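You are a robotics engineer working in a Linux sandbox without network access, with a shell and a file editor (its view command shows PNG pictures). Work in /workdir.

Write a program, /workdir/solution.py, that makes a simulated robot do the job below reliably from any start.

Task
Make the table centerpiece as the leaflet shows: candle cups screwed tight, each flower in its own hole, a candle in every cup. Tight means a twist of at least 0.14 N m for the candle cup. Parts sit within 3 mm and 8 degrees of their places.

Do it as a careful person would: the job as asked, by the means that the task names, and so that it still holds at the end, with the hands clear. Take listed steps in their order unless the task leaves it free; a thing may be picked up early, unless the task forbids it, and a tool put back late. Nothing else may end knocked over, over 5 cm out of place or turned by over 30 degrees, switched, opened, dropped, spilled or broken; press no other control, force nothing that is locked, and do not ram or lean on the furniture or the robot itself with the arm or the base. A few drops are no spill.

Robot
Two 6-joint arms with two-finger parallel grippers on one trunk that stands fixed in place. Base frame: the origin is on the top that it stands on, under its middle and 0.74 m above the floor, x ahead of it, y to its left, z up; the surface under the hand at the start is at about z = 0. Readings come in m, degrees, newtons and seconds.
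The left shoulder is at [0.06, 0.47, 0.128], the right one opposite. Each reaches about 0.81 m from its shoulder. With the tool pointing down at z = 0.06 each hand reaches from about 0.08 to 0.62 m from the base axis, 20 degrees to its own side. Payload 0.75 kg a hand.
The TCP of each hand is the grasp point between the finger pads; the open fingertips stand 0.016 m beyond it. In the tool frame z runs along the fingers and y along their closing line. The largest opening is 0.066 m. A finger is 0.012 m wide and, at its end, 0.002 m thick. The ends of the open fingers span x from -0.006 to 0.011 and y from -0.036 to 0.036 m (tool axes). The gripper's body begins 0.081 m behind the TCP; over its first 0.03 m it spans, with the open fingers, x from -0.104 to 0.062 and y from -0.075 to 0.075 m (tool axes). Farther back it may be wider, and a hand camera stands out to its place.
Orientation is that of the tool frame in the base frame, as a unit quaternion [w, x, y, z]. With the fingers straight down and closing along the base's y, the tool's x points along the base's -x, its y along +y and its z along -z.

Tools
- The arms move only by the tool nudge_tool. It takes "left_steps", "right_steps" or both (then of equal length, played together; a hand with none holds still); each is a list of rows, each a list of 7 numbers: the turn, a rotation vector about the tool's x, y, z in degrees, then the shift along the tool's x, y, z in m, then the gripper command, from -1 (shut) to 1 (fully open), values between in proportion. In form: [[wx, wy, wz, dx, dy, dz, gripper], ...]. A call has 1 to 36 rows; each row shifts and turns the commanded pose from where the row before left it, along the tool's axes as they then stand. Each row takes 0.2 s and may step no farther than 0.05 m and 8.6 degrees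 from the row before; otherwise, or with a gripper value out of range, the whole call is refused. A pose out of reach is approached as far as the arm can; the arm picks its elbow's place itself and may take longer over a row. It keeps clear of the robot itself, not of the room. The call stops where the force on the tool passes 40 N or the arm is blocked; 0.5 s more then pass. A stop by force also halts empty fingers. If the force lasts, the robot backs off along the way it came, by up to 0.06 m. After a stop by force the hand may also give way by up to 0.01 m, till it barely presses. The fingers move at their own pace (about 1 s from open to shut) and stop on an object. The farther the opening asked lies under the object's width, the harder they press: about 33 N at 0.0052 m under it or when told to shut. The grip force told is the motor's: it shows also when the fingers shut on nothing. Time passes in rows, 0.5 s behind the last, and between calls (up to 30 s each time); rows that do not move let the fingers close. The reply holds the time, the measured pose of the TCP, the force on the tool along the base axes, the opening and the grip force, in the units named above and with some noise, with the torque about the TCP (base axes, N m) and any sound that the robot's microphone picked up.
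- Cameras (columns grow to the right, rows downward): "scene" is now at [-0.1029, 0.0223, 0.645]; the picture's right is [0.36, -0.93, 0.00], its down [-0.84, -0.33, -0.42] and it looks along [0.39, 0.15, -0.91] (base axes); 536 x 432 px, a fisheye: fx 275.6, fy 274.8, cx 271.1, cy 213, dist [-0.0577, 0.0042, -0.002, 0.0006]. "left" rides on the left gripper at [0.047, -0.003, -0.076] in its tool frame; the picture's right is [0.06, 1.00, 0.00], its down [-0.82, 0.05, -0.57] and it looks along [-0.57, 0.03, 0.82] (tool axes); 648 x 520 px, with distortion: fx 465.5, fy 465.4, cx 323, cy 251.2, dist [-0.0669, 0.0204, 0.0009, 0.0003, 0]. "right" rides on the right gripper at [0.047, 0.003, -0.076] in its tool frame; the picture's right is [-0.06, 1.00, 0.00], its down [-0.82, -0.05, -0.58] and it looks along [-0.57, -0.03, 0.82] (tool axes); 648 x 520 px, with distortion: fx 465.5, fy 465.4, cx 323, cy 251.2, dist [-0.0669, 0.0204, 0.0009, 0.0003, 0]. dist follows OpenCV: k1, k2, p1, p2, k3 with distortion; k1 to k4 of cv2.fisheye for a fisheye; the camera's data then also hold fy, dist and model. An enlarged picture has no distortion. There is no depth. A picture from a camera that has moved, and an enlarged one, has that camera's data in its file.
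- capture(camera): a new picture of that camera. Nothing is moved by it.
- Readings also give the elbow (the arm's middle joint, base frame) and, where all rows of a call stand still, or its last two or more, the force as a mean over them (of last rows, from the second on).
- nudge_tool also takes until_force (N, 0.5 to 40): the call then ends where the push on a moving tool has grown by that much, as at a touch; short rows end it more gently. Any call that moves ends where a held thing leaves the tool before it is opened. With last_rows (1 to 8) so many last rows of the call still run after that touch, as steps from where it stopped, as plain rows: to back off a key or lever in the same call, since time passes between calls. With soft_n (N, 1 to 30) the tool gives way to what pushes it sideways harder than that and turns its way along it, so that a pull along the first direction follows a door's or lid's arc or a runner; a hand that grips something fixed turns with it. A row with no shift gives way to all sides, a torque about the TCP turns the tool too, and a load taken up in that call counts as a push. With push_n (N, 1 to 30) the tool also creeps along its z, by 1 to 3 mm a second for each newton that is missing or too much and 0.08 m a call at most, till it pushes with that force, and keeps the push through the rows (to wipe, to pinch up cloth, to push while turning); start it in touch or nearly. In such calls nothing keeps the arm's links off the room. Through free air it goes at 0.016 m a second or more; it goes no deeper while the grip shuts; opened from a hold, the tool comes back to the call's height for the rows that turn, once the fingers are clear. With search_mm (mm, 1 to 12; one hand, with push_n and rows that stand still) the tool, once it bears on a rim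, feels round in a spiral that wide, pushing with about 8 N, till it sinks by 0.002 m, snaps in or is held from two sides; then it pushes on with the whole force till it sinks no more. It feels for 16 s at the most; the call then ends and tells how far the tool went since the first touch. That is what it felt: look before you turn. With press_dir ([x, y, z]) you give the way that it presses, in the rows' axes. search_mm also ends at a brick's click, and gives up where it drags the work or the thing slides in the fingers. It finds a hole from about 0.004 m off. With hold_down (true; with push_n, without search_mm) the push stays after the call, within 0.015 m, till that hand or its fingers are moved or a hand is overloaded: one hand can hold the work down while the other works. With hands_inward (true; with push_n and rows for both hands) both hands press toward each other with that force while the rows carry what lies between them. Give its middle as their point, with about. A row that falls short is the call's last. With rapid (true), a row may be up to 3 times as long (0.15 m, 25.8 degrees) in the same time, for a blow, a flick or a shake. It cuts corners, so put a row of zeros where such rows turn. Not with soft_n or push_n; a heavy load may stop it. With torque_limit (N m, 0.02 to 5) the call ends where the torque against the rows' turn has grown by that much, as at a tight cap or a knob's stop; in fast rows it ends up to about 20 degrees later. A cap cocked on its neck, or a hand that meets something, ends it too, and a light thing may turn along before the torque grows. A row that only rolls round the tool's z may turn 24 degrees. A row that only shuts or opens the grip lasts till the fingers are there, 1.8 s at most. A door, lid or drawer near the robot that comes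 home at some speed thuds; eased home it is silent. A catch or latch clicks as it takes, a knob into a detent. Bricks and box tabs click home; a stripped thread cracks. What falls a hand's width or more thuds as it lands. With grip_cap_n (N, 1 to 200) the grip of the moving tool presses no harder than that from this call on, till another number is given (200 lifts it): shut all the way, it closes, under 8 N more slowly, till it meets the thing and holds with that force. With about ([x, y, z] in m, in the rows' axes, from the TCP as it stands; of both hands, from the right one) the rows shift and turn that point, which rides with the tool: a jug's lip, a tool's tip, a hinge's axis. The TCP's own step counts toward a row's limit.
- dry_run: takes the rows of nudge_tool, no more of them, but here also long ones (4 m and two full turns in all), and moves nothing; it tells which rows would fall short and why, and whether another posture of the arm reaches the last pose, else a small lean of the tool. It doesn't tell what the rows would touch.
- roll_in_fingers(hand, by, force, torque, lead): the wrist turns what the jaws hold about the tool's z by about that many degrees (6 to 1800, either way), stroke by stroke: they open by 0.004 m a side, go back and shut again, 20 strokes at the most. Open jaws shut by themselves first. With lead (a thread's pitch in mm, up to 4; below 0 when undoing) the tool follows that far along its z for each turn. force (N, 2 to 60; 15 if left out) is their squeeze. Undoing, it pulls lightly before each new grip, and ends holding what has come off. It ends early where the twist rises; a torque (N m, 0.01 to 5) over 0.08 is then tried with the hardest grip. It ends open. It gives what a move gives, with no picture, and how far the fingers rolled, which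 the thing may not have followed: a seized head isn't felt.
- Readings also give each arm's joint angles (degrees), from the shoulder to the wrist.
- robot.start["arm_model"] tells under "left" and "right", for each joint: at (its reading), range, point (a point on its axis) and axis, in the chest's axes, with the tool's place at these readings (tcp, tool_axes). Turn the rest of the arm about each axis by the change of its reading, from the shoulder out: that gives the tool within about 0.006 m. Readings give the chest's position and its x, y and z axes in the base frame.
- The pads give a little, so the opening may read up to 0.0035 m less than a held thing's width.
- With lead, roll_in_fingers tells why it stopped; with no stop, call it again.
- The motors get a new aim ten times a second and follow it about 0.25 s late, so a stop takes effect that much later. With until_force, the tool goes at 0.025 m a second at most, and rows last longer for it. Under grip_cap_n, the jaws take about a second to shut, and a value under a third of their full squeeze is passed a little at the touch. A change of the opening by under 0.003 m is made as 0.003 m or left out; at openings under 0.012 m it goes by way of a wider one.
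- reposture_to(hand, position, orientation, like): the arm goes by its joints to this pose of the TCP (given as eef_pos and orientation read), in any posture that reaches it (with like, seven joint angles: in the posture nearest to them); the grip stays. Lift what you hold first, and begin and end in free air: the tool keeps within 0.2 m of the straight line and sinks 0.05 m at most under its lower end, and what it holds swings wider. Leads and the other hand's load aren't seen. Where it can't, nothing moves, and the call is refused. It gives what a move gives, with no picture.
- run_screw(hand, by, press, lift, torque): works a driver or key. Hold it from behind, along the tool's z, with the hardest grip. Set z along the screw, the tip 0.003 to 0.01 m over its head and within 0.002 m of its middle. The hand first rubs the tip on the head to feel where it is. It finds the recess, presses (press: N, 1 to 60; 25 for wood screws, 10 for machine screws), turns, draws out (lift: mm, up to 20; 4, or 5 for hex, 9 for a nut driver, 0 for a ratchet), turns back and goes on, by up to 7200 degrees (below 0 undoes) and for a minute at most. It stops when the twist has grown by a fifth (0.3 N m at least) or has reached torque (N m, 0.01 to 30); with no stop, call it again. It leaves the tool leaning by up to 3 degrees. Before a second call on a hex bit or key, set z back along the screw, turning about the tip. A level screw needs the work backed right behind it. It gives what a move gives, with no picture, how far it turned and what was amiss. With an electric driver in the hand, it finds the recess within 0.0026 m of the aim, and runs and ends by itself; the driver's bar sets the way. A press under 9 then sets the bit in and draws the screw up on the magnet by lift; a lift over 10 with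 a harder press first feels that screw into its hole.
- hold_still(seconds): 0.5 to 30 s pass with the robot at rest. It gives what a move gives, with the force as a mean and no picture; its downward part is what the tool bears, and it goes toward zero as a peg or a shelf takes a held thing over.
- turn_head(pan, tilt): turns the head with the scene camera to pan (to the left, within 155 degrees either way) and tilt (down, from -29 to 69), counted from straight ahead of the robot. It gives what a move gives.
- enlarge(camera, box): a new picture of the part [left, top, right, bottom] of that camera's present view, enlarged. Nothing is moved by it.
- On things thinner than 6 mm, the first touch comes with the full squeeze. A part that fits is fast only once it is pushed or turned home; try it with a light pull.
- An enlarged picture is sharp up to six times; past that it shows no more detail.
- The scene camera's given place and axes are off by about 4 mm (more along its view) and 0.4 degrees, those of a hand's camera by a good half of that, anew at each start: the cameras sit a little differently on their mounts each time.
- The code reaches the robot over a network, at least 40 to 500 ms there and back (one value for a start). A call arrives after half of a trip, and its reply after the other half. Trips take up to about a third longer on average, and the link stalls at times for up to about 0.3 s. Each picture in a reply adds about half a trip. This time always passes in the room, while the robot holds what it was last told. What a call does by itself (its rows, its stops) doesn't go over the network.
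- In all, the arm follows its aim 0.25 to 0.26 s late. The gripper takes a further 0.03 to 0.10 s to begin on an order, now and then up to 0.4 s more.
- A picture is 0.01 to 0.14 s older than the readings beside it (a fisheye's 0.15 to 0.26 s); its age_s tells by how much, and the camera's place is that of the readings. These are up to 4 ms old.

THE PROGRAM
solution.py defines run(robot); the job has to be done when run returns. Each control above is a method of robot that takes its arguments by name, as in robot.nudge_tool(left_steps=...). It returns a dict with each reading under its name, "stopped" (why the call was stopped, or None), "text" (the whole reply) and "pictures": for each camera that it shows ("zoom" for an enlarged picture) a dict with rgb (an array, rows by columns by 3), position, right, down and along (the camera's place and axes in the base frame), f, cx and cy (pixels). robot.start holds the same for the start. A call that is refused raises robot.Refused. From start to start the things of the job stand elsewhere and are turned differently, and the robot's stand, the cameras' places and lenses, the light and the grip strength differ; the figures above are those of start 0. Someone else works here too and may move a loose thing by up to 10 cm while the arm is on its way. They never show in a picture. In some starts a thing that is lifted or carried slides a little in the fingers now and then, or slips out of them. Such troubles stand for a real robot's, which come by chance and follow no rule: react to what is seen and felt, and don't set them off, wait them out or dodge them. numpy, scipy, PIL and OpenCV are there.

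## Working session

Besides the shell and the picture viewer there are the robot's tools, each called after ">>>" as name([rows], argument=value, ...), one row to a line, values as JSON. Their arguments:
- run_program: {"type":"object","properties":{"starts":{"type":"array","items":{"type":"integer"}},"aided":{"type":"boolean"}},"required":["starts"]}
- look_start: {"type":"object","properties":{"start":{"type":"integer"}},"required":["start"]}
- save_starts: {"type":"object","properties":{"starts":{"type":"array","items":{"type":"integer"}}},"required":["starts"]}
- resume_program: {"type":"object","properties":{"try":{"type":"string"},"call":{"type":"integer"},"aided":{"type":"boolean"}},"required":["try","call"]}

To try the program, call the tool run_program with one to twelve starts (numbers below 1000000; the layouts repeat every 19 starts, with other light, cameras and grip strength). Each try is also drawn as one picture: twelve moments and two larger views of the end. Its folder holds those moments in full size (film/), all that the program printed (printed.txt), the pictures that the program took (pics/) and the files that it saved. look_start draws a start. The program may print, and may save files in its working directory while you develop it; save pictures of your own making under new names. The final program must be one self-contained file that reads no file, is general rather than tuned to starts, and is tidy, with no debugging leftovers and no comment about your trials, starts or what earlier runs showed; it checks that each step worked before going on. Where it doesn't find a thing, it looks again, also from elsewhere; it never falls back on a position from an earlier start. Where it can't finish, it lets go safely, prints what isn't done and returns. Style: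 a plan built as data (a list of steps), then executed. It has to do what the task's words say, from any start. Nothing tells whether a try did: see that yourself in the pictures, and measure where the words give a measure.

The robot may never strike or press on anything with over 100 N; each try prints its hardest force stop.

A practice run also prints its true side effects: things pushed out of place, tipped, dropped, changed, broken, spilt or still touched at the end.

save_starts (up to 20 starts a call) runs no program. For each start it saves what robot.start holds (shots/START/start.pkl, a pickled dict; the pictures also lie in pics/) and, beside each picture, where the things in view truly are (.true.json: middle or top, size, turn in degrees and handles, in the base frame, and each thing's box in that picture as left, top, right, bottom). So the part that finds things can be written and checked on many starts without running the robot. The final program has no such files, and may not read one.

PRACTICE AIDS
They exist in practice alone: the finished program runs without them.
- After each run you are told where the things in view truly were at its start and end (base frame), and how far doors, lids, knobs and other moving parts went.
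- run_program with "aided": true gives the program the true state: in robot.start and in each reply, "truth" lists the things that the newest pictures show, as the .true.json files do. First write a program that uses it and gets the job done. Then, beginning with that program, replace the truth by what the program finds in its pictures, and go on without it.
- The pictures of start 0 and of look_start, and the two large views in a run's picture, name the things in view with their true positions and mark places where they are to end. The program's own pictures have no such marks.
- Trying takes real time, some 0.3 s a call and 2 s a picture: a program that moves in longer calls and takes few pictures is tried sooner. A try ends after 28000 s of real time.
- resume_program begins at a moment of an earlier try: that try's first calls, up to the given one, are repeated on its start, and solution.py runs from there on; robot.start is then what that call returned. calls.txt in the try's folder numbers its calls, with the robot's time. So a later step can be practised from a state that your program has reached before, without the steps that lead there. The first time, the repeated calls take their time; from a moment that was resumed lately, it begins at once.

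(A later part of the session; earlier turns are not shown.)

```bash
cd /workdir; cat src/70_survey.py src/80_handling.py
```

```text
# ---------------------------------------------------------------- getting to know the place

class Surveyor(Body):
    """Finds the planter, calibrates the robot on it and keeps the map of the table."""

    def find_planter(self):
        for pan, tilt in ((0, 60), (12, 52), (-12, 66)):
            self.turn_head(pan, tilt)
            pose = rough_planter(self.picture(points=corners([0.3, 0, 0], [0.3, 0.42, 0])))
            if pose is not None:
                picture = self.picture(points=carry(pose, corners(0, [0.19, 0.1, 0])))
                rings = find_rings(picture, pose)
                if rings is not None:
                    self.room.planter = Planter(picture, pose, rings)
                    return picture, rings
        raise Setback("the planter was not found")

    def sight_planter(self, arm, count):
        """Looks at the planter from postures that differ as much as they can."""
        planter, options = self.room.planter, []
        for x in (-0.08, 0, 0.08):
            options.append(self.viewpoints(arm, carry(planter.pose, [x, 0, 0]), (0.24, 0.33), DEG * np.array([15, 32, 48]))[0])
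        options = self.chance.permutation(np.concatenate(options))[:500]
        options = options[(self.clearance(arm, options) > 0.03) & (arm.strain(options) < 0.5)]
        scaled, chosen = options * [2, 2, 2, 1.5, 1.5, 0.6], [0]
        for _ in range(min(count, len(options)) - 1):
            chosen.append(np.argmax(length(scaled[:, None] - scaled[chosen]).min(1)))
        left, found = list(options[chosen]), []
        while left:
            goal = left.pop(int(np.argmin(travel(arm.q, np.array(left)))))
            try:
                self.go(arm, goal)
            except Setback:
                continue
            picture = self.picture(arm)
            located = planter.locate(picture)
            if located is not None and len(located[1]) >= 40:
                found.append((picture, (arm.told, arm.told_q, located[0], located[1].mean(0))))
        self.park(arm)
        return found

    def get_ready(self):
        for arm in self.arms:
            self.reset_aim(arm)
            self.park(arm)
        picture, rings = self.find_planter()
        planter, found = self.room.planter, {}
        for arm in self.arms:
            found[arm.side] = self.sight_planter(arm, 9)
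            if len(found[arm.side]) < 6:
                found[arm.side] += self.sight_planter(arm, 9)
            if len(found[arm.side]) < 4:
                raise Setback("the " + arm.side + " camera could not be calibrated")
        sightings = {side: [sighting for _, sighting in views] for side, views in found.items()}
        planter.pose, misses = calibrate(self.arms, sightings, planter.pose)
        if np.percentile(np.abs(misses), 90) > 6:
            for arm in self.arms:
                arm.set_errors(0 * arm.errors)
            raise Setback("the sightings of the planter do not agree")
        self.scene_error = invert(picture.pose) @ fit_camera(
            picture, carry(planter.pose, rings[0]), rings[1], picture.pose, np.array([0.4 * DEG] * 3 + [0.005] * 3))
        views = [view for side in found for view in found[side]]
        for view, sighting in views:
            view.pose = planter.pose @ sighting[2]
        note("calib", misses=misses, sightings=sightings, errors=[a.errors for a in self.arms], planter=planter.pose, scene=self.scene_error)
        self.map_table()
        self.find_bow([picture] + [view for view, _ in views])
        return True

    def find_bow(self, pictures):
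        """Turns the planter's axes so that the bow lies toward -y."""
        planter = self.room.planter
        for side, enough in ((None, 2.5), (-1, 2.0), (1, 0.8), (-1, 0.8), (1, 0.2)):
            if side is not None:
                wall = carry(planter.pose, [0, side * (PLANTER_HALF[1] + 0.008), -0.02])
                pictures += self.look_at(wall, 1, leans=(25, 40), facing=side * planter.pose[:3, 1])
            lead = sum(planter.bow_evidence(picture, -1) - planter.bow_evidence(picture, 1) for picture in pictures)
            say("bow", side, lead)
            if abs(lead) > enough:
                return planter.turn_round() if lead < 0 else None
        raise Setback("the bow was not found")

    def move_planter(self, pose):
        """Enters a new pose of the planter in the map; what is seated goes with it."""
        for thing in self.seated():
            thing.pose = pose @ invert(self.room.planter.pose) @ thing.pose
        self.room.planter.pose = pose

    def follow_planter(self, picture):
        pose = self.room.planter.seen_in(picture)
        if pose is not None:
            self.move_planter(pose)
        return pose is not None

    def track_planter(self):
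        """Finds the planter again in the head's view."""
        before = self.room.planter.pose
        if not self.follow_planter(self.picture(points=carry(before, corners(0, [0.21, 0.12, 0])))):
            pose = rough_planter(self.picture(points=corners([0.3, 0, 0], [0.3, 0.42, 0])))
            if pose is not None and length(pose[:3, 3] - before[:3, 3]) > 0.02:
                self.move_planter(pose @ turn(2, np.pi * (pose[:3, 0] @ before[:3, 0] < 0)))
                self.follow_planter(self.picture(points=carry(pose, corners(0, [0.21, 0.12, 0]))))

    def seated(self):
        return [thing for thing in self.room.things if thing.seat]

    def loose(self, shape=None):
        return [thing for thing in self.room.things if not thing.seat and not thing.holder and shape in (None, thing.shape)]

    def map_table(self):
        """Maps the table anew from the head's view, with the arms out of the way."""
        room = self.room
        for arm in self.arms:
            self.park(arm)
        self.track_planter()
        tiles = [self.picture(points=corners([x, y, 0], [0.19, 0.23, 0])) for x in (0.14, 0.48) for y in (0.42, 0, -0.42)]
        leaflet = find_leaflet(tiles, room)
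        room.racks, room.leaflet = find_racks(tiles, room), [leaflet] if leaflet else room.leaflet
        room.unknown = [] if room.leaflet else room.unknown[-1:]
        room.things = [thing for thing in room.things if thing.seat or thing.holder]
        room.things += recognise(tiles, room, room.things)

    def look_at(self, point, count, arms=None, leans=(8, 22, 36), facing=None, half=0.07):
        """Up to that many pictures of the point by a hand camera, from directions well apart."""
        pictures, near = [], [thing for thing in self.room.things if length(thing.middle - point) < 0.03]
        for arm in sorted(arms or self.arms, key=lambda arm: length(arm.shoulder - point)):
            if arm.held or len(pictures) == count:
                continue
            q, eyes = self.viewpoints(arm, point, (0.22, 0.28), DEG * np.array(leans))
            if not len(q):
                continue
            costs = 3 * arm.strain(q) + 100 * np.clip(0.02 - self.room.in_sight(eyes, point, near), 0, 0.03)
            costs[self.clearance(arm, q, floor=0.05) < 0.015] = np.inf
            if facing is not None:
                costs[unit(eyes - point) @ facing < 0.33] = np.inf
            for _ in range(count + 2):
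                apart = np.min([angle_between(eyes - point, seen.origin - point) for seen in pictures] or [np.ones(len(q))], 0)
                ranks = costs + 0.5 * travel(arm.q, q) + 12 * np.maximum(38 * DEG - apart, 0) + self.chance.uniform(0, 0.4, len(q))
                best = np.argmin(np.where(apart > 15 * DEG, ranks, np.inf))
                if len(pictures) == count or not np.isfinite(costs[best]) or apart[best] <= 15 * DEG:
                    break
                costs[best] = np.inf
                if self.route(arm, q[best]) is not None:
                    self.go(arm, q[best])
                    pictures.append(self.picture(arm, corners(point, [half, half, 0.03])))
            if len(pictures) < count:
                self.park(arm)
        return pictures

    def study(self, thing, arm):
        """Looks closely at a part and mends the map round it; gives the part as it truly lies."""
        point, room = thing.middle, self.room
        self.park(self.other(arm))
        pictures = self.look_at(point, 2, [arm])
        if len(pictures) < 2:
            raise Setback("no good view of the " + thing.shape.name)
        room.racks = [fit_rack(rack, pictures) if box_gap(*rack, thing.balls()).min() < 0.04 else rack for rack in room.racks]
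        old = self.loose()
        found = [new for new in recognise(pictures, room, self.seated())
                 if all(picture.shows(new.middle, 20) for picture in pictures)]
        for other in old:
            if other is thing or any(new.shape.colour == other.shape.colour and length(new.middle - other.middle) < 0.035 for new in found):
                room.things.remove(other)
        room.things += found
        found = [new for new in found if new.shape is thing.shape and not new.seat]
        if not found:
            raise Setback("the " + thing.shape.name + " is not where it seemed to be")
        return min(found, key=lambda new: length(new.middle - point))

    def search(self, shape):
        """Looks for such a part with the hand cameras, first where the head cannot see."""
        x, y = mesh(np.arange(0.02, 0.7, 0.025), np.arange(-0.6, 0.61, 0.025))
        spots = np.stack([x, y, 0 * x], 1)
        spots[:, 2] = self.room.ground(spots) + 0.02
        spots = spots[self.room.gaps(np.pad(spots, ((0, 0), (0, 1)))) > 0.008]
        wanted = 1.0 + 30 * (self.room.in_sight(camera_pose(self.scene_lens)[:3, 3], spots) < 0.012)
        wanted *= self.chance.uniform(0.7, 1.3, len(spots))
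        nearby = length(spots[:, None] - spots) < 0.09
        for _ in range(16):
            best = np.argmax(nearby @ wanted * (wanted > 0))
            for picture in self.look_at(spots[best], 1, half=0.16):
                wanted[picture.shows(spots, 30) & (self.room.in_sight(picture.origin, spots) > 0.012)] = 0
                self.room.things += recognise([picture], self.room, self.seated() + self.loose(shape), [shape])
            wanted[nearby[best]] *= 0.2
            if self.loose(shape) or not wanted.any():
                return



# ---------------------------------------------------------------- picking up and passing on

SPINS = turn(2, np.arange(0, 360, 15) * DEG)
APPROACH = 0.06
LEEWAY = 0.016  # how much wider than a part the fingers open round it
PUSH = 0.017  # how far a rack is moved to make room for the fingers


def backed(pose, distance=APPROACH):
    return pose @ shift(-UP * distance)


def raised(pose, height):
    return shift(UP * height) @ pose


def reachable(arm, *stages):
    """Joints for the first of these stacks of tool poses, whether the arm can go through them all, and its strain."""
    solved = [arm.solve(stage) for stage in stages]
    q = solved[0][0]
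    ok = np.all([fine & (np.abs(other - q).max(-1) < 50 * DEG) for other, fine in solved], 0)
    return q, ok, np.max([arm.strain(other) for other, _ in solved], 0)


def hands_apart(hold, width, grip):
    """For each spin about the part's axis: a cost for a second hand to take it by that grip (infinite if it can't)."""
    taker = hold @ SPINS @ invert(grip.hold)
    fingers, room = len(hand_balls(0)) - len(PALM_BALLS), []
    for giver_pose, giver_width, taker_pose, taker_width in (
            (np.eye(4), width, taker, grip.width + LEEWAY), (np.eye(4), width, backed(taker, 0.02), grip.width + LEEWAY),
            (np.eye(4), width + 0.01, taker, grip.width), (backed(np.eye(4), 0.02), width + 0.01, taker, grip.width)):
        gaps = ball_gap(place_balls(taker_pose, hand_balls(taker_width)), place_balls(giver_pose, hand_balls(giver_width)))
        room.append(np.minimum(gaps[:, :fingers].min(1) / 0.008, (gaps[:, fingers:].min(1) - 0.015) / 0.035))
    room = np.min(room, 0)
    return np.where((room > 0.25) & (taker[:, 2, 2] < 0.1), 1 - np.minimum(room, 1), np.inf)


@cache
def pass_costs(shape):
    """What it costs to pass the part from each of its grips to each other."""
    return 1 + np.array([[hands_apart(a.hold, a.width, b).min() for b in shape.grips] for a in shape.grips])


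class Handler(Surveyor):
    """Picks parts up, measures them in the fingers, passes them from hand to hand and lays them down."""

    def ways_to_take(self, arm, thing):
        """Ways to pick the part up as it lies: cost, index of the grip, the tool's pose and its opening."""
        ways = []
        for index, grip in enumerate(thing.shape.grips):
            poses = thing.pose @ SPINS @ invert(grip.hold)
            q, ok, strain = reachable(arm, poses, backed(poses), raised(poses, 0.05))
            ok &= poses[:, 2, 2] < -0.55
            poses = poses[ok]
            effort = strain[ok] + 1.5 * (1 + poses[:, 2, 2]) + 3 * poses[:, 2, 1] ** 2 + 0.03 * np.abs(q[ok, 5])
            for opening, risk in ((grip.width + LEEWAY, 0), (grip.width + 0.007, 1)) if ok.any() else ():
                gap = np.min([self.clearance(arm, arm.solve(backed(poses, back))[0], opening, without=[thing], floor=-0.003, alone=True)
                              for back in (0, 0.02, APPROACH)], 0)
                balls = place_balls(poses, hand_balls(opening))
                fits = (gap > -0.004) & ((balls[..., 2] - balls[..., 3]).min(1) > -0.003)
                costs = effort + risk + 2 * np.clip(1 - gap / 0.007, 0, None) ** 2
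                ways += [(cost, index, pose, opening) for cost, pose in zip(costs[fits], poses[fits])]
        return ways

    def ways_to_push(self, block, thing):
        """Ways to push the block away from the part with shut fingers: cost, arm, the tool's first pose and the push."""
        pose, half = block
        beside = carry(invert(pose), thing.middle)[:2]
        axis = np.argmax(np.abs(beside) - half[:2])
        wall = pose @ turn(2, (axis + 2 * (beside[axis] < 0)) * np.pi / 2)
        y, lean, sway, spin = mesh(np.linspace(-1, 1, 13) * (half[1 - axis] - 0.012), DEG * np.array([0, 12]),
                                   DEG * np.array([-25, 0, 25]), np.arange(4) * np.pi / 2)
        tips = np.stack([0 * y + half[axis] + 0.016, y, 0 * y + half[2] - 0.014], 1)
        poses = backed(wall @ shift(tips) @ turn(1, lean) @ turn(0, np.pi + sway) @ turn(2, spin), 0.016)
        push = shift(-wall[:3, 0] * (0.01 + PUSH))
        behind = carry(wall, [(-half[axis] - PUSH / 2, y, 0.016) for y in np.linspace(-1, 1, 9) * (half[1 - axis] - 0.004)])
        crowding = 100 * max(PUSH / 2 - self.room.gaps(np.pad(behind, ((0, 0), (0, 1)))).min(), 0) + 2 * (half[1] != FLOWER_RACK[1])
        ways = []
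        for arm in self.arms:
            q, ok, strain = reachable(arm, poses, raised(poses, APPROACH), push @ poses)
            gap = np.min([self.clearance(arm, arm.solve(stage)[0], 0, alone=True)
                          for stage in (poses, raised(poses, APPROACH), raised(push @ poses, 0.02))], 0)
            costs = crowding + strain + 20 * np.abs(y - carry(invert(wall), thing.middle)[1] / 2) + np.abs(sway) - 100 * np.minimum(gap, 0.008)
            ways += [(costs[index], arm, poses[index], push) for index in np.flatnonzero(ok & (gap > 0.003))]
        return ways

    def make_room(self, thing):
        """Eases what the part lies against a little away from it, twice at the most; gives whether it did."""
        ways = [(*way, block[0][:3, 3]) for block in self.room.blocks()
                if box_gap(*block, thing.balls()).min() < 0.015 and sum(length(block[0][:3, 3] - place) < 0.05 for place in self.pushed) < 2
                for way in self.ways_to_push(block, thing)]
        if not ways:
            return False
        cost, arm, pose, push, place = min(ways, key=lambda way: way[0])
        say("push", place, push[:3, 3], arm.side, pose[:3, 3], "cost", cost)
        self.park(self.other(arm))
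        self.set_grip(arm, 0.003)
        self.go(arm, arm.solve(raised(pose, APPROACH))[0])
        self.close_in(arm, pose, UP * 0.016)
        self.pushed.append(place)
        self.slide(arm, push @ pose, 0.003)
        self.slide(arm, raised(shift(0.7 * push[:3, 3]) @ pose, 0.02), 0.005)
        self.lift(arm, 0.04)
        return True

    def shut_on(self, arm, thing, grip):
        """Shuts the fingers and makes sure that the part is between them."""
        hold, opening = invert(arm.pose) @ thing.pose, arm.opening
        self.set_grip(arm, 0, thing.shape.squeeze)
        say("shut", arm.side, thing.shape.name, grip.station, grip.angle, "w", arm.opening, "off", (carry(hold, UP * grip.station) - carry(grip.hold, UP * grip.station)) * 1e3)
        if not max(grip.width - 0.011, 0.003) < arm.opening < grip.width + 0.006:
            self.set_grip(arm, opening)
            raise Setback("the fingers missed the " + thing.shape.name)
        if not thing.holder:
            hold = invert(arm.pose) @ thing.pose
            hold = shift([0, -carry(hold, UP * grip.station)[1], 0]) @ hold
        arm.held, arm.hold_is_sure, thing.holder = thing, False, arm
        arm.hold = hold @ turn(2, np.arctan2(-hold[1, 0], hold[1, 1]))

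    def let_go(self, arm, extra=LEEWAY):
        thing = arm.held
        self.send(arm, [arm.resting_aim()])
        if thing.holder is arm:
            thing.pose, thing.holder = arm.pose @ arm.hold, None
        arm.held = arm.hold = None
        self.set_grip(arm, arm.opening + extra)
        self.reset_aim(arm)

    def lift(self, arm, height=APPROACH):
        self.slide(arm, raised(arm.pose, height), 0.008)

    def close_in(self, arm, pose, point):
        """Brings the open fingers from before a part round it."""
        self.slide(arm, backed(pose, 0.028))
        self.settle(arm, backed(pose, 0.028), point, MM, 4 * MM, pose[:3, 2], tries=4)
        self.slide(arm, pose, 0.007)
        self.settle(arm, pose, point, 1.2 * MM, 1.5 * MM, pose[:3, 2], tries=4)
        if length(carry(arm.pose, point) - carry(pose, point)) > 5 * MM:
            raise Setback("the fingers did not get round the part")

    def pick_up(self, arm, thing, grip, pose, opening):
        self.park(self.other(arm))
        self.set_grip(arm, opening)
        self.go(arm, arm.solve(backed(pose))[0])
        last = self.picture(arm, carry(thing.pose, corners(thing.shape.middle, [0.03, 0.03, 0.045])))
        floor = self.room.ground(thing.middle[None])[0] - 0.002
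        alone, quality = fit_part(thing.shape, thing.pose, [last], [2 * MM] * 3, [0.03] * 3, floor=floor)
        say("hover", round(quality, 2), round(thing.quality, 2), (carry(alone, thing.shape.middle) - thing.middle) * 1e3)
        note("fit", pose=alone, shape=thing.shape.name, pics=[last.n])
        if quality < 0.3 or length(carry(alone, thing.shape.middle) - thing.middle) > 4 * MM:
            raise Setback("the " + thing.shape.name + " has been moved")
        self.close_in(arm, pose, carry(grip.hold, UP * grip.station))
        self.shut_on(arm, thing, grip)
        self.lift(arm, 0.055)

    def held_picture(self, arm, eye):
        """A picture of what the arm holds by that camera, told in the tool's axes."""
        box = carry(arm.pose @ arm.hold, arm.held.shape.points[::9]) + corners(0, 0.014)[:, None]
        return self.picture(eye, box.reshape(-1, 3)).within(arm.pose)

    def measure(self, arm, witness=None):
        """Measures how the part lies in the fingers, by the arm's own camera and a witness arm's."""
        shape = arm.held.shape
        pictures = [self.held_picture(arm, eye) for eye in (arm, witness) if eye]
        hold, quality, arm.hold_is_sure = fit_held(shape, arm.hold, pictures)
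        note("fit", pose=arm.pose @ hold, shape=shape.name, pics=[p.n for p in pictures])
        say("measure", arm.side, len(pictures), "q", round(quality, 2), arm.hold_is_sure, "moved", ((hold[:3, 3] - arm.hold[:3, 3]) * 1e3).round(1), "ang %.0f" % (np.arctan2(-hold[0, 2], -hold[2, 2]) / DEG), "w", arm.opening, truth_error(pictures[0], shape, arm.pose @ hold))
        if quality < 0.3:
            arm.hold_is_sure = False
            raise Setback("the " + shape.name + " is not seen well in the fingers")
        arm.hold, arm.pattern = hold, petal_pattern(pictures[0], carry(hold, shape.middle))

    def check_hold(self, arm):
        """Looks whether the part still lies in the fingers as measured. Before moss a stem doesn't show, but petals do."""
        if arm.held.shape not in FLOWERS:
            return self.measure(arm)
        pattern = petal_pattern(self.held_picture(arm, arm), carry(arm.hold, arm.held.shape.middle))
        fit = cv2.matchTemplate(pattern, arm.pattern[20:-20, 20:-20], cv2.TM_CCOEFF_NORMED)
        _, best, _, spot = cv2.minMaxLoc(fit)
        say("pattern", round(best, 2), np.subtract(spot, 20))
        arm.hold_is_sure = best > 0.4 and length(np.subtract(spot, 20)) * PATTERN_STEP < 0.5 * MM

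    def meeting(self, giver, grip):
        """A posture in which the giver can offer its part, and the taker's spin about that part."""
        taker, count = self.other(giver), 6000
        costs = hands_apart(giver.hold, giver.opening, grip)
        if not np.isfinite(costs).any():
            raise Setback("the hands cannot meet")
        spins = self.chance.choice(np.flatnonzero(costs < costs.min() + 0.4), count)
        offers = shift(self.chance.uniform([0.17, -0.14, 0.15], [0.42, 0.14, 0.3], (count, 3)))
        offers[:, :3, :3] = Rotation.from_quat(self.chance.normal(size=(count, 4))).as_matrix()
        takes = offers @ giver.hold @ SPINS[spins] @ invert(grip.hold)
        (q, ok, strain), (taker_q, taker_ok, taker_strain) = (
            reachable(arm, poses, backed(poses, APPROACH + 0.01)) for arm, poses in ((giver, offers), (taker, takes)))
        costs = (costs[spins] + 2 * (strain + taker_strain) + 0.08 * (travel(giver.q, q) + travel(taker.q, taker_q))
                 + 3 * offers[:, 2, 3] + 0.5 * (offers[:, 2, 2] + takes[:, 2, 2]))
        for index in sorted(np.flatnonzero(ok & taker_ok), key=costs.__getitem__)[:60]:
            own, others = giver.balls(q[index]), taker.balls(taker_q[index], grip.width + LEEWAY)
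            waiting = taker.balls(taker.solve(backed(takes[index]))[0], grip.width + LEEWAY)
            links = min(ball_gap(own[-9:], others).min(), ball_gap(others[-9:], own).min())
            if min(self.room.gaps(np.concatenate([own, others, waiting]), floor=0.04).min(), links) > 0.025:
                return q[index], SPINS[spins[index]]
        raise Setback("no place was found for the hands to meet")

    def offer(self, giver, grip):
        """Holds the part out to the other hand and measures it from both; gives that hand's spin about it."""
        taker = self.other(giver)
        posture, spin = self.meeting(giver, grip)
        if self.route(giver, posture) is None:
            self.park(taker)
        self.go(giver, posture)
        self.set_grip(taker, grip.width + LEEWAY)
        self.go(taker, taker.solve(backed(giver.pose @ giver.hold @ spin @ invert(grip.hold)))[0])
        self.measure(giver, taker)
        return spin

    def hand_over(self, giver, grip):
        taker, thing = self.other(giver), giver.held
        spin = self.offer(giver, grip)
        thing.pose = giver.pose @ giver.hold
        pose = thing.pose @ spin @ invert(grip.hold)
        if not reachable(taker, pose, taker.pose)[1] or hands_apart(giver.hold @ spin, giver.opening, grip)[0] > 1:
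            raise Setback("the " + thing.shape.name + " has shifted in the fingers")
        self.close_in(taker, pose, carry(grip.hold, UP * grip.station))
        self.shut_on(taker, thing, grip)
        self.let_go(giver, 0.01)
        self.slide(giver, backed(giver.pose), 0.008)
        self.measure(taker, giver)

    def put_down(self, arm):
        """Lays the part on a free spot of the table, as near to both arms and to its usual way to lie as can be."""
        shape, count = arm.held.shape, 4000
        self.park(self.other(arm))
        rests = self.chance.choice(np.flatnonzero(shape.rest_levels == 0), count)
        rests[::2] = self.chance.choice(np.flatnonzero((shape.rest_levels == 0) & ~shape.rest_is_odd), count // 2)
        spots = self.chance.normal([0.25, 0, 0], [0.1, 0.17, 0], (count, 3)) + UP * (shape.rest_heights[rests, None] + MM)
        parts = shift(spots) @ shape.rests[rests]
        poses = parts @ self.chance.choice(SPINS, count) @ invert(arm.hold)
        q, ok, strain = reachable(arm, poses, raised(poses, APPROACH))
        usual = shape.rests[~shape.rest_is_odd][0, 2, 2] * (shape is not CANDLE)
        costs = strain + 5 * np.abs(spots[:, 1]) + 3 * np.abs(np.arccos(parts[:, 2, 2]) - np.arccos(usual))
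        for index in sorted(np.flatnonzero(ok & (spots[:, 0] > 0.12)), key=costs.__getitem__)[:400]:
            round_it = self.room.gaps(place_balls(parts[index], shape.balls), floor=-1).min()
            if round_it > 0.03 and self.clearance(arm, q[index], arm.opening + LEEWAY, floor=-0.003) > 0.002:
                say("put down", shape.name, spots[index], "tilt %.0f" % (np.arccos(parts[index, 2, 2]) / DEG))
                self.go(arm, arm.solve(raised(poses[index], APPROACH))[0])
                self.slide(arm, raised(poses[index], 0.01))
                self.slide(arm, poses[index], 0.003)
                self.let_go(arm)
                return self.lift(arm)
        raise Setback("no free spot was found for the " + shape.name)

    def back_out(self, arm):
        """Takes a hand that stands close to something a little way back, straight up or along its fingers."""
        if self.clearance(arm, arm.q, floor=0.03) < 0.015:
            ways = shift(np.array([0.06 * UP, 0.03 * UP, *(np.outer([0.03, 0.06], -arm.pose[:3, 2]))])) @ arm.pose
            q, ok = arm.solve(ways)
            ok &= np.abs(q - arm.q).max(1) < 45 * DEG
            gaps = np.minimum(self.clearance(arm, q), 0.03) + np.minimum(self.clearance(arm, (q + arm.q) / 2), 0.01)
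            if ok.any():
                self.slide(arm, ways[np.argmax(np.where(ok, gaps, -1))], 0.008)

    def recover(self):
        """After a setback: finds out what the hands still hold, and gets them clear."""
        self.call("hold_still", seconds=1)
        for arm in self.arms:
            if arm.held and arm.opening < 0.003:
                say("LOST", arm.held.shape.name)
                if arm.held.holder is arm:
                    arm.held.holder = self.other(arm) if self.other(arm).held else None
                arm.held = arm.hold = None
                self.set_grip(arm, 0.03)
        for arm in self.arms:
            if arm.held and (arm.held.holder is not arm or arm.held.seat):
                self.let_go(arm, 0.01)
        for arm in sorted(self.arms, key=lambda arm: bool(arm.held)):
            with suppress(Setback):
                self.back_out(arm)
```

```bash
cd /workdir; cat src/85_fitting.py src/90_plan.py; cat dev/exp10.py dev/harness.py
```

```text
# ---------------------------------------------------------------- fitting the parts

TIGHT = 0.27  # N m as read; the wrist's own friction is part of it
RELAY_COST = 3.0
TIGHT_SPOT = 5.0  # a pick that adds more cost than this is better not tried as the part lies


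@dataclass(eq=False)
class Seat:
    """Where a part belongs: its lower end in the planter's axes, and how high above that it begins to enter."""
    shape: Shape
    name: str
    place: np.ndarray
    depth: float
    base: "Seat" = None  # the seat that has to be filled first
    part: Thing = None
    tried: bool = False  # whether a part has been brought here since the last look
    done: bool = False


def stroke_lengths(q, ok):
    """For each of the SPINS: through how many of them the hand can turn on clockwise from there."""
    onward = ok & np.roll(ok, 1) & (np.abs(q - np.roll(q, 1, 0)).max(1) < 45 * DEG)
    return np.cumprod([np.roll(onward, step) for step in range(len(ok) - 1)], 0).sum(0)


class Fitter(Handler):
    """Brings parts to their seats."""

    def seat_pose(self, seat, height=0):
        return self.room.planter.pose @ shift(seat.place + UP * height)

    def way_to_seat(self, arm, hold, width, seat):
        """The best way to seat a part held like that: its cost (infinite if there is none), spin and stroke."""
        poses = self.seat_pose(seat) @ SPINS @ invert(hold)
        heights = (0, seat.depth + 0.015, APPROACH + 0.005)
        q, ok, strain = reachable(arm, *(raised(poses, height) for height in (-0.004, *heights)))
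        costs, strokes = np.full(len(SPINS), np.inf), np.zeros(len(SPINS))
        if ok.any():
            gap = np.min([self.clearance(arm, arm.solve(raised(poses[ok], height))[0], width + 0.01, without=[seat.part], alone=True)
                          for height in heights], 0)
            costs[ok] = np.where(gap > 0, 1.5 * strain[ok] + 2 * np.clip(1 - gap / 0.007, 0, 1) ** 2, np.inf)
        if seat.shape is CUP:
            strokes = stroke_lengths(q, np.isfinite(costs) & (strain < 0.7))
            costs = np.where(strokes > 2, costs + 4 / np.sqrt(strokes + 0.01), np.inf)
        else:
            costs += 0.03 * np.abs(q[:, 5])
        best = np.argmin(costs)
        return costs[best], SPINS[best], strokes[best] * 2 * np.pi / len(SPINS)

    def costs_to_seat(self, seat):
        """For each arm and grip: what it costs from there to get the part seated."""
        shape = seat.shape
        seating = np.array([grip in shape.seating_grips for grip in shape.grips])
        costs = np.array([[self.way_to_seat(arm, grip.hold, grip.width, seat)[0] + 0.01 * abs(grip.angle)
                           if fits else np.inf for grip, fits in zip(shape.grips, seating)] for arm in self.arms])
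        if shape is CUP:
            costs = np.where(seating, np.minimum(costs, costs.min() + RELAY_COST), costs)
        for _ in range(3):
            costs = np.minimum(costs, (pass_costs(shape) * (1 + 2 * (shape is CUP)) + costs[::-1, None]).min(-1))
        return costs

    def best_way(self, thing, onward):
        """The cheapest way to pick the part up and get it seated: cost, arm, grip, the tool's pose and its opening."""
        ways = [(cost + min(onward[number, index], 9), arm, thing.shape.grips[index], pose, opening)
                for number, arm in enumerate(self.arms) for cost, index, pose, opening in self.ways_to_take(arm, thing)]
        nearest = min(self.arms, key=lambda arm: length(arm.shoulder - thing.middle))
        return min(ways, key=lambda way: way[0] + self.chance.uniform(0, self.whim), default=(20, nearest, None, None, None))

    def lies_on_planter(self, thing):
        return self.room.ground(thing.middle[None])[0] == MOSS_HEIGHT

    def fetch(self, seat):
        """Picks up the part that is easiest to bring to the seat; one that lies on the planter goes first."""
        shape = seat.shape
        self.map_table()
        if not self.loose(shape):
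            self.search(shape)
        if not self.loose(shape):
            raise Setback("no " + shape.name + " was found")
        onward = self.costs_to_seat(seat)
        ways = {thing: self.best_way(thing, onward) for thing in self.loose(shape)}
        thing = min(ways, key=lambda thing: ways[thing][0] - 3 * thing.quality - 5 * self.lies_on_planter(thing)
                    + 2 * sum(length(thing.middle - place) < 0.03 for place in self.sought))
        self.sought.append(thing.middle)
        thing = self.study(thing, ways[thing][1])
        cost, arm, grip, pose, opening = self.best_way(thing, onward)
        if cost > onward.min() + TIGHT_SPOT and self.make_room(thing):
            return
        if grip is None:
            raise Setback("the " + shape.name + " cannot be reached")
        say("pick", shape.name, thing.middle, "tilt", round(np.arccos(thing.pose[2, 2]) / DEG), "q", round(thing.quality, 2), arm.side, grip.station, grip.angle, "cost", round(cost, 2), "open", opening, truth_error(self.last_picture, thing.shape, thing.pose))
        self.pick_up(arm, thing, grip, pose, opening)
        if shape in FLOWERS and self.lies_on_planter(thing) and thing.pose[2, 2] < 0.9:
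            self.put_down(arm)
        else:
            self.measure(arm)

    def advance(self, seat):
        """Does the next thing that brings a part nearer to the seat; gives whether it has been put in."""
        arm = next((arm for arm in self.arms if arm.held), None)
        if arm is None:
            return self.fetch(seat)
        shape = seat.shape
        if arm.held.shape is not shape:
            return self.put_down(arm)
        passes = np.array([hands_apart(arm.hold, arm.opening, grip).min() for grip in shape.grips])
        if shape.can_seat(arm.hold, 8) and np.isfinite(self.way_to_seat(arm, arm.hold, arm.opening, seat)[0]):
            if arm.hold_is_sure:
                return self.put_in(arm, seat)
            self.offer(arm, shape.grips[np.argmin(passes + self.chance.uniform(0, 0.3, len(passes)))])
            return False
        passes += self.costs_to_seat(seat)[1 - self.arms.index(arm)] + self.chance.uniform(0, self.whim, len(passes))
        if np.isinf(passes.min()) or shape is CUP and shape.can_seat(arm.hold, 8):
            self.put_down(arm)
        else:
            self.hand_over(arm, shape.grips[np.argmin(passes)])
        return False

    def hover(self, arm, seat, place):
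        """Brings the hand over the seat and finds the planter from there; place is the tool in the seat's axes."""
        self.park(self.other(arm))
        self.go(arm, arm.solve(self.seat_pose(seat, APPROACH) @ place)[0])
        before = self.room.planter.pose
        if not self.follow_planter(self.picture(arm)):
            say("NO MOSS")
            self.park(arm)
            self.track_planter()
            self.go(arm, arm.solve(self.seat_pose(seat, APPROACH) @ place)[0])
        moved = length(carry(self.room.planter.pose, seat.place) - carry(before, seat.place))
        say("planter moved %.1f" % (moved * 1e3))
        if moved > 0.008:
            raise Setback("the planter has been moved")

    def put_in(self, arm, seat):
        """Lowers the held part into its seat and lets go; gives False if it has shifted in the fingers on the way."""
        _, spin, stroke = self.way_to_seat(arm, arm.hold, arm.opening, seat)
        self.hover(arm, seat, spin @ invert(arm.hold))
        self.check_hold(arm)
        if not arm.hold_is_sure:
            return False
        place, tip, seat.tried = spin @ invert(arm.hold), arm.hold[:3, 3], True
        above = self.seat_pose(seat, seat.depth + 0.005) @ place
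        self.slide(arm, raised(above, 0.002), 0.008)
        ok = self.settle(arm, above, tip, 0.8 * MM, 2.5 * MM)
        say("above", ok, (self.height_in(arm, seat, True) * 1e3).round(1))
        self.slide(arm, self.seat_pose(seat, seat.depth - 0.006) @ place, 0.003)
        say("entered", (self.height_in(arm, seat, True) * 1e3).round(1), arm.force)
        if self.height_in(arm, seat) < seat.depth - 0.002 and seat.shape is not CUP:
            self.slide(arm, self.seat_pose(seat, -0.002) @ place, 0.003)
        elif seat.shape is CUP:
            self.twist(arm, seat, place, stroke, 0.002)
        say("down", (self.height_in(arm, seat, True) * 1e3).round(1), arm.force, arm.opening)
        if self.height_in(arm, seat) > seat.depth - 0.004:
            arm.hold_is_sure = False
            self.lift(arm, 0.04)
            raise Setback("the " + seat.shape.name + " did not go in")
        self.let_go(arm, 0.01)
        self.lift(arm)
        return True

    def height_in(self, arm, seat, full=False):
        return carry(invert(self.seat_pose(seat)) @ arm.pose, arm.hold[:3, 3])[slice(None) if full else 2]

    def twist(self, arm, seat, place, stroke, height):
        """Turns the held cup clockwise by one stroke at most; gives how far it went and whether it is tight."""
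        def turn_to(start, end, step, **options):
            angles = np.linspace(start, end, int((end - start) / step) + 2)[1:]
            self.trace(arm, self.seat_pose(seat, height) @ turn(2, -angles) @ place, **options)

        def turned(near):
            now = invert(self.seat_pose(seat)) @ arm.pose @ invert(place) @ turn(2, near)
            return near - np.arctan2(now[1, 0], now[0, 0])

        def resistance():
            return -arm.torque @ arm.pose[:3, 2]

        angle = short_steps = 0
        while angle < stroke - DEG and resistance() < TIGHT:
            short_steps = 3 if resistance() > 0.11 else max(short_steps - 1, 0)
            goal = min(angle + (3 if short_steps else 90) * DEG, stroke)
            try:
                turn_to(angle, goal, 6 * DEG, **({} if short_steps else {"torque_limit": 0.11}))
                angle = goal
            except Setback:
                angle, short_steps = max(turned(goal), angle + 2 * DEG), 5
            say("twist", "%.0f" % (angle / DEG), "tz %.2f" % resistance(), (self.height_in(arm, seat, True) * 1e3).round(1), arm.opening, self.peek(arm, seat) if resistance() > TIGHT else "")
            if arm.opening < 0.025:
                raise Setback("the fingers slid off the candle cup")
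        return angle, resistance() >= TIGHT

    def tighten(self, seat):
        """Turns a cup that stands on its stud, stroke by stroke, until it is tight."""
        ways = [(*self.way_to_seat(arm, grip.hold, grip.width, seat), arm, grip) for arm in self.arms for grip in CUP.seating_grips]
        cost, spin, stroke, arm, grip = min(ways, key=lambda way: way[0] + 0.01 * abs(way[4].angle) + self.chance.uniform(0, self.whim))
        if np.isinf(cost):
            raise Setback("the candle cup cannot be reached")
        say("tighten", arm.side, grip.angle, round(stroke / DEG))
        place, height = spin @ invert(grip.hold), 0.002
        self.set_grip(arm, grip.width + LEEWAY)
        self.hover(arm, seat, place)
        self.slide(arm, self.seat_pose(seat, 0.025) @ place)
        self.settle(arm, self.seat_pose(seat, 0.025) @ place, carry(grip.hold, UP * grip.station), MM, 4 * MM, tries=4)
        self.slide(arm, self.seat_pose(seat, height) @ place, 0.006)
        for _ in range(int(1800 * DEG / stroke) + 1):
            seat.part.pose = self.seat_pose(seat, height) @ spin
            self.settle(arm, seat.part.pose @ invert(grip.hold), carry(grip.hold, UP * grip.station), 1.2 * MM, 1.5 * MM, tries=4)
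            self.shut_on(arm, seat.part, grip)
            angle, tight = self.twist(arm, seat, place, stroke, height - MM)
            self.let_go(arm)
            seat.part.pose = self.seat_pose(seat)
            if tight:
                return self.lift(arm)
            self.trace(arm, self.seat_pose(seat, height) @ turn(2, -np.linspace(angle, 0, int(angle / (8 * DEG)) + 2)) @ place)
        self.lift(arm)
        raise Setback("the candle cup does not get tight")

    def sits(self, seat, pictures, slack):
        """The part in the seat as the pictures show it, and whether it sits at most that much too high."""
        shape, home = seat.shape, self.seat_pose(seat)
        floor = home[2, 3] + (0.04 if shape in FLOWERS else 0.002 if shape is CUP else seat.depth)
        part = Thing(shape, *fit_part(shape, home, pictures, (2 * MM, 2 * MM, 6 * MM), (0.03, 0.03, 0.1), floor=floor))
        off = part.middle - carry(home, shape.middle)
        note("fit", pose=part.pose, shape=shape.name, pics=[p.n for p in pictures])
        say("sits", seat.name, len(pictures), "q %.2f" % part.quality, (off * 1e3).round(1), truth_error(pictures[-1], shape, part.pose) if pictures else "")
        return part, part.quality > (0.5 if shape is CUP else 0.35) and length(off[:2]) < 0.005 and off[2] < slack

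    def inspect(self, seat, slack=0.0022):
        """Looks from two sides whether a part sits in the seat, and enters it in the map if so."""
        room, middle = self.room, carry(self.seat_pose(seat), seat.shape.middle)
        for arm in self.arms:
            if arm.held:
                self.park(arm)
        room.things = [thing for thing in room.things if thing is not seat.part
                       and (thing.seat or thing.holder or length(thing.middle - middle) > 0.025)]
        expected, seat.part = Thing(seat.shape, self.seat_pose(seat)), None
        room.things.append(expected)
        for _ in range(2):
            pictures = self.look_at(middle, 2, leans=(30, 45), half=0.1)
            for picture in pictures:
                self.follow_planter(picture)
            part, sits = self.sits(seat, pictures, slack)
            if sits:
                expected.pose, expected.seat, seat.part = part.pose, seat, expected
                break
        seat.tried = False
        return seat.part is not None


# ---------------------------------------------------------------- the plan

FLOWER_ROWS = [ROSE, HYDRANGEA, MARIGOLD, HYDRANGEA, ROSE,  # along the bow
               ROSE, MARIGOLD, HYDRANGEA, MARIGOLD, ROSE]
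TRIES = 10
MISHAPS = (Setback, ValueError, IndexError, cv2.error)


def make_plan():
    """The leaflet's steps: each is an action and the seats that it is done on."""
    cups = [Seat(CUP, f"stud {number}", stud + UP * MM, 10 * MM) for number, stud in enumerate(STUDS, 1)]
    flowers = [Seat(shape, f"hole {number}", hole - UP * 23 * MM, 23 * MM)
               for number, (shape, hole) in enumerate(zip(FLOWER_ROWS, HOLES), 1)]
    candles = [Seat(CANDLE, f"cup {number}", cup.place + UP * 17.5 * MM, 22.5 * MM, cup) for number, cup in enumerate(cups, 1)]
    return [
        ("screw on", cups),
        ("put in", [seat for seat in flowers if seat.shape is ROSE]),
        ("put in", [seat for seat in flowers if seat.shape is HYDRANGEA]),
        ("put in", [seat for seat in flowers if seat.shape is MARIGOLD]),
        ("check", flowers),
        ("put in", candles),
        ("check", flowers + candles),
    ]


class Builder(Fitter):
    """Works the plan off."""

    def fit(self, seat, slack=0.0022):
        """Gets a part into the seat; gives whether it sits."""
        if seat.tried and self.inspect(seat, slack):
            return True
        for _ in range(10):
            if self.advance(seat):
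                return self.inspect(seat, slack)
        raise Setback("the " + seat.shape.name + " keeps shifting in the fingers")

    def screw_on(self, seat):
        if not self.fit(seat, 0.007):
            return False
        seat.tried = True
        self.tighten(seat)
        sits, seat.tried = self.inspect(seat), True
        return sits

    def check(self, seat):
        """Makes sure that the part still sits, by the head's camera if that shows it; else fits it anew."""
        if seat.done:
            for arm in self.arms:
                self.park(arm)
            self.track_planter()
            if self.sits(seat, [self.picture(points=corners(seat.part.middle, [0.04, 0.04, 0.07]))], 0.003)[1]:
                return True
        seat.done, seat.tried = False, True
        return self.fit(seat)

    def insist(self, action, *arguments):
        """Tries an action till it has worked; gives whether it has."""
        for attempt in range(TRIES):
            self.whim = 0.4 * attempt
            try:
                for arm in self.arms:
                    if arm.held and attempt % 3 == 2:
                        self.put_down(arm)
                if action(*arguments):
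                    return True
            except MISHAPS as setback:
                say("SETBACK", setback if isinstance(setback, Setback) else traceback.format_exc())
                with suppress(*MISHAPS):
                    self.recover()
        return False

    def in_best_order(self, seats):
        """The seats far from the parts come first, so that no hand has to reach over what is done."""
        supply = np.mean([thing.middle for thing in self.loose(seats[0].shape)] or [np.zeros(3)], 0)
        return sorted(seats, key=lambda seat: -length(self.seat_pose(seat)[:3, 3] - supply))

    def clear_hands(self):
        for arm in self.arms:
            if arm.held:
                self.put_down(arm)
            self.park(arm)
        return True

    def build(self, plan):
        actions = {"screw on": self.screw_on, "put in": self.fit, "check": self.check}
        if self.insist(self.get_ready):
            for action, seats in plan:
                for seat in self.in_best_order(seats):
                    say("=====", action, seat.shape.name, seat.name)
                    if seat.base is None or seat.base.done:
                        seat.done = self.insist(actions[action], seat)
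        self.insist(self.clear_hands)


def run(robot):
    plan = make_plan()
    Builder(robot).build(plan)
    for seat in dict.fromkeys(seat for _, seats in plan for seat in seats if not seat.done):
        print(f"Not done: {seat.shape.name} in {seat.name}")
LIMIT=5400
MAXSET=8
def main(robot):
    b=Builder(robot);b.get_ready=lambda:quick_ready(b) or True;plan=make_plan();b.build(plan)
    print([s.name for _,S in plan for s in S if not s.done])

# ---- dev harness
import os, pickle, signal, sys, time, traceback
_LOG = []
_T0 = time.time()
_ST = {"n": 0, "t": 0.0, "body": None}
def note(tag, **data):
    _LOG.append(dict(tag=tag, n=_ST["n"], t=_ST["t"], **data))
def say(*a):
    np.set_printoptions(suppress=True, precision=3, linewidth=200)
    if str(a[0])=="SETBACK":
        _ST["set"]=_ST.get("set",0)+1
        if _ST["set"]>MAXSET:raise SystemExit
    with open("log.txt", "a") as f:
        print(f"[{_ST['n']} {_ST['t']:.0f}s {time.time()-_T0:.0f}r]", *a, file=f)
def _save():
    pickle.dump(_LOG, open("log.pkl", "wb"))
def _dog(*a):
    print("WATCHDOG", flush=True); say("WATCHDOG", "".join(traceback.format_stack()[-6:])); _save(); os._exit(3)
class _Spy:
    def __init__(self, robot):
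        self._r, self.start, self.Refused = robot, robot.start, robot.Refused
    def __getattr__(self, name):
        def f(**k):
            try:
                r = getattr(self._r, name)(**k)
            except self.Refused as e:
                say("REFUSED", name, e); raise
            _ST["n"] += 1; _ST["t"] = r.get("time", _ST["t"]); _ST["last"] = r
            note("call", name=name, k=k, r={a: b for a, b in r.items() if a != "pictures"})
            if r.get("stopped"): say("STOPPED", r["stopped"].replace("; the commanded pose is now the measured one","").replace("stopped in ",""))
            s = [l for l in r["text"].split("\n") if "sound" in l or "heard" in l or "microphone" in l]
            if s: say("SOUND", s)
            return r
        return f
_picture = Body.picture
def _spy_picture(self, arm=None, points=None):
    p = _picture(self, arm, points); p.n = _ST["n"]; p.truth = _ST["last"].get("truth"); self.last_picture = p
    note("pic", cam=arm.side if arm else "scene", pose=p.pose, f=p.focus, c=p.centre, truth=p.truth,
         arms=[(a.q, a.opening) for a in self.arms])
    return p
Body.picture = _spy_picture
_follow = Body.follow
def _spy_follow(self, arm, path, far=False, **o):
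    q0 = arm.q; _follow(self, arm, path, far, **o)
    note("follow", side=arm.side, q0=q0, goal=path[-1], q=arm.q, lag=arm.lag(), local=not far, rows=len(path), known=arm.aim_known)
Body.follow = _spy_follow
def _key(robot):return tuple(robot.start["left_eef_pos"])+(round(robot.start["pictures"]["scene"]["f"],2),)
def quick_ready(b):
    f='/workdir/dev/cal/%s.pkl'%'_'.join(map(str,_key(b.robot)))
    if not os.path.exists(f):
        Surveyor.get_ready(b);views=[]
        pickle.dump(dict(arms=[(a.errors,a.lag_sums) for a in b.arms],planter=b.room.planter.__dict__,scene=b.scene_error,views=[(v.rgb,v.focus,v.centre,v.pose) for v in views]),open('cal_'+os.path.basename(f),'wb'));return
    c=pickle.load(open(f,'rb'))
    for a,(e,a.lag_sums) in zip(b.arms,c['arms']):a.set_errors(e)
    b.room.planter=Planter.__new__(Planter);b.room.planter.__dict__.update(c['planter']);b.scene_error=c['scene']
    for a in b.arms:b.reset_aim(a);b.park(a)
    b.turn_head(0,60)
    b.map_table();b.find_bow([b.picture(points=carry(b.room.planter.pose,corners(0,[.19,.1,.03])))]+[Picture(dict(rgb=r,f=f,cx=c_[0],cy=c_[1]),p) for r,f,c_,p in c['views']])
SH={'rose pick':ROSE,'hydrangea pick':HYDRANGEA,'marigold pick':MARIGOLD,'candle cup':CUP,'taper candle':CANDLE}
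def true_pose(t):
    h,l=(t['yaw']-90)*DEG,t['tilt']*DEG;ax=np.array([np.cos(h)*np.sin(l),np.sin(h)*np.sin(l),np.cos(l)])
    return along(np.array(t['centre'])-ax*t['size'][2]/2,ax)
def truth_near(p,P,name=''):
    T=[t for t in p.truth if name in t['name']]
    return min(T,key=lambda t:length(np.array(t['centre'])-P)) if T else None
def truth_error(p,shape,pose):
    T=[t for t in p.truth or [] if SH.get(t['name']) is shape]
    if not T:return ''
    t=min(T,key=lambda t:length(np.array(t['centre'])-pose[:3,3]))
    return 'TRUTH d%s tilt %d/%.1f'%(((carry(pose,UP*t['size'][2]/2)-t['centre'])*1e3).round(1),t['tilt'],np.arccos(pose[2,2])/DEG)
def _peek(self,arm,seat):
    c=self.seat_pose(seat)[:3,3];p=self.picture(arm,corners(c+UP*.02,[.03,.03,.03]))
    if not p.truth:return ''
    t=truth_near(p,c,'cup');u=truth_near(p,c,'planter')
    return (t and (t['yaw'],t['tilt'],t['foot_top_z'][0]),u and (u['centre'][:2],u['yaw']))
Body.peek=_peek
def run(robot):
    signal.signal(signal.SIGALRM, _dog); signal.alarm(LIMIT)
    try:
        main(_Spy(robot))
    except (Exception,SystemExit):
        say(traceback.format_exc()); print(traceback.format_exc()[-100:])
    say("end"); _save()
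```

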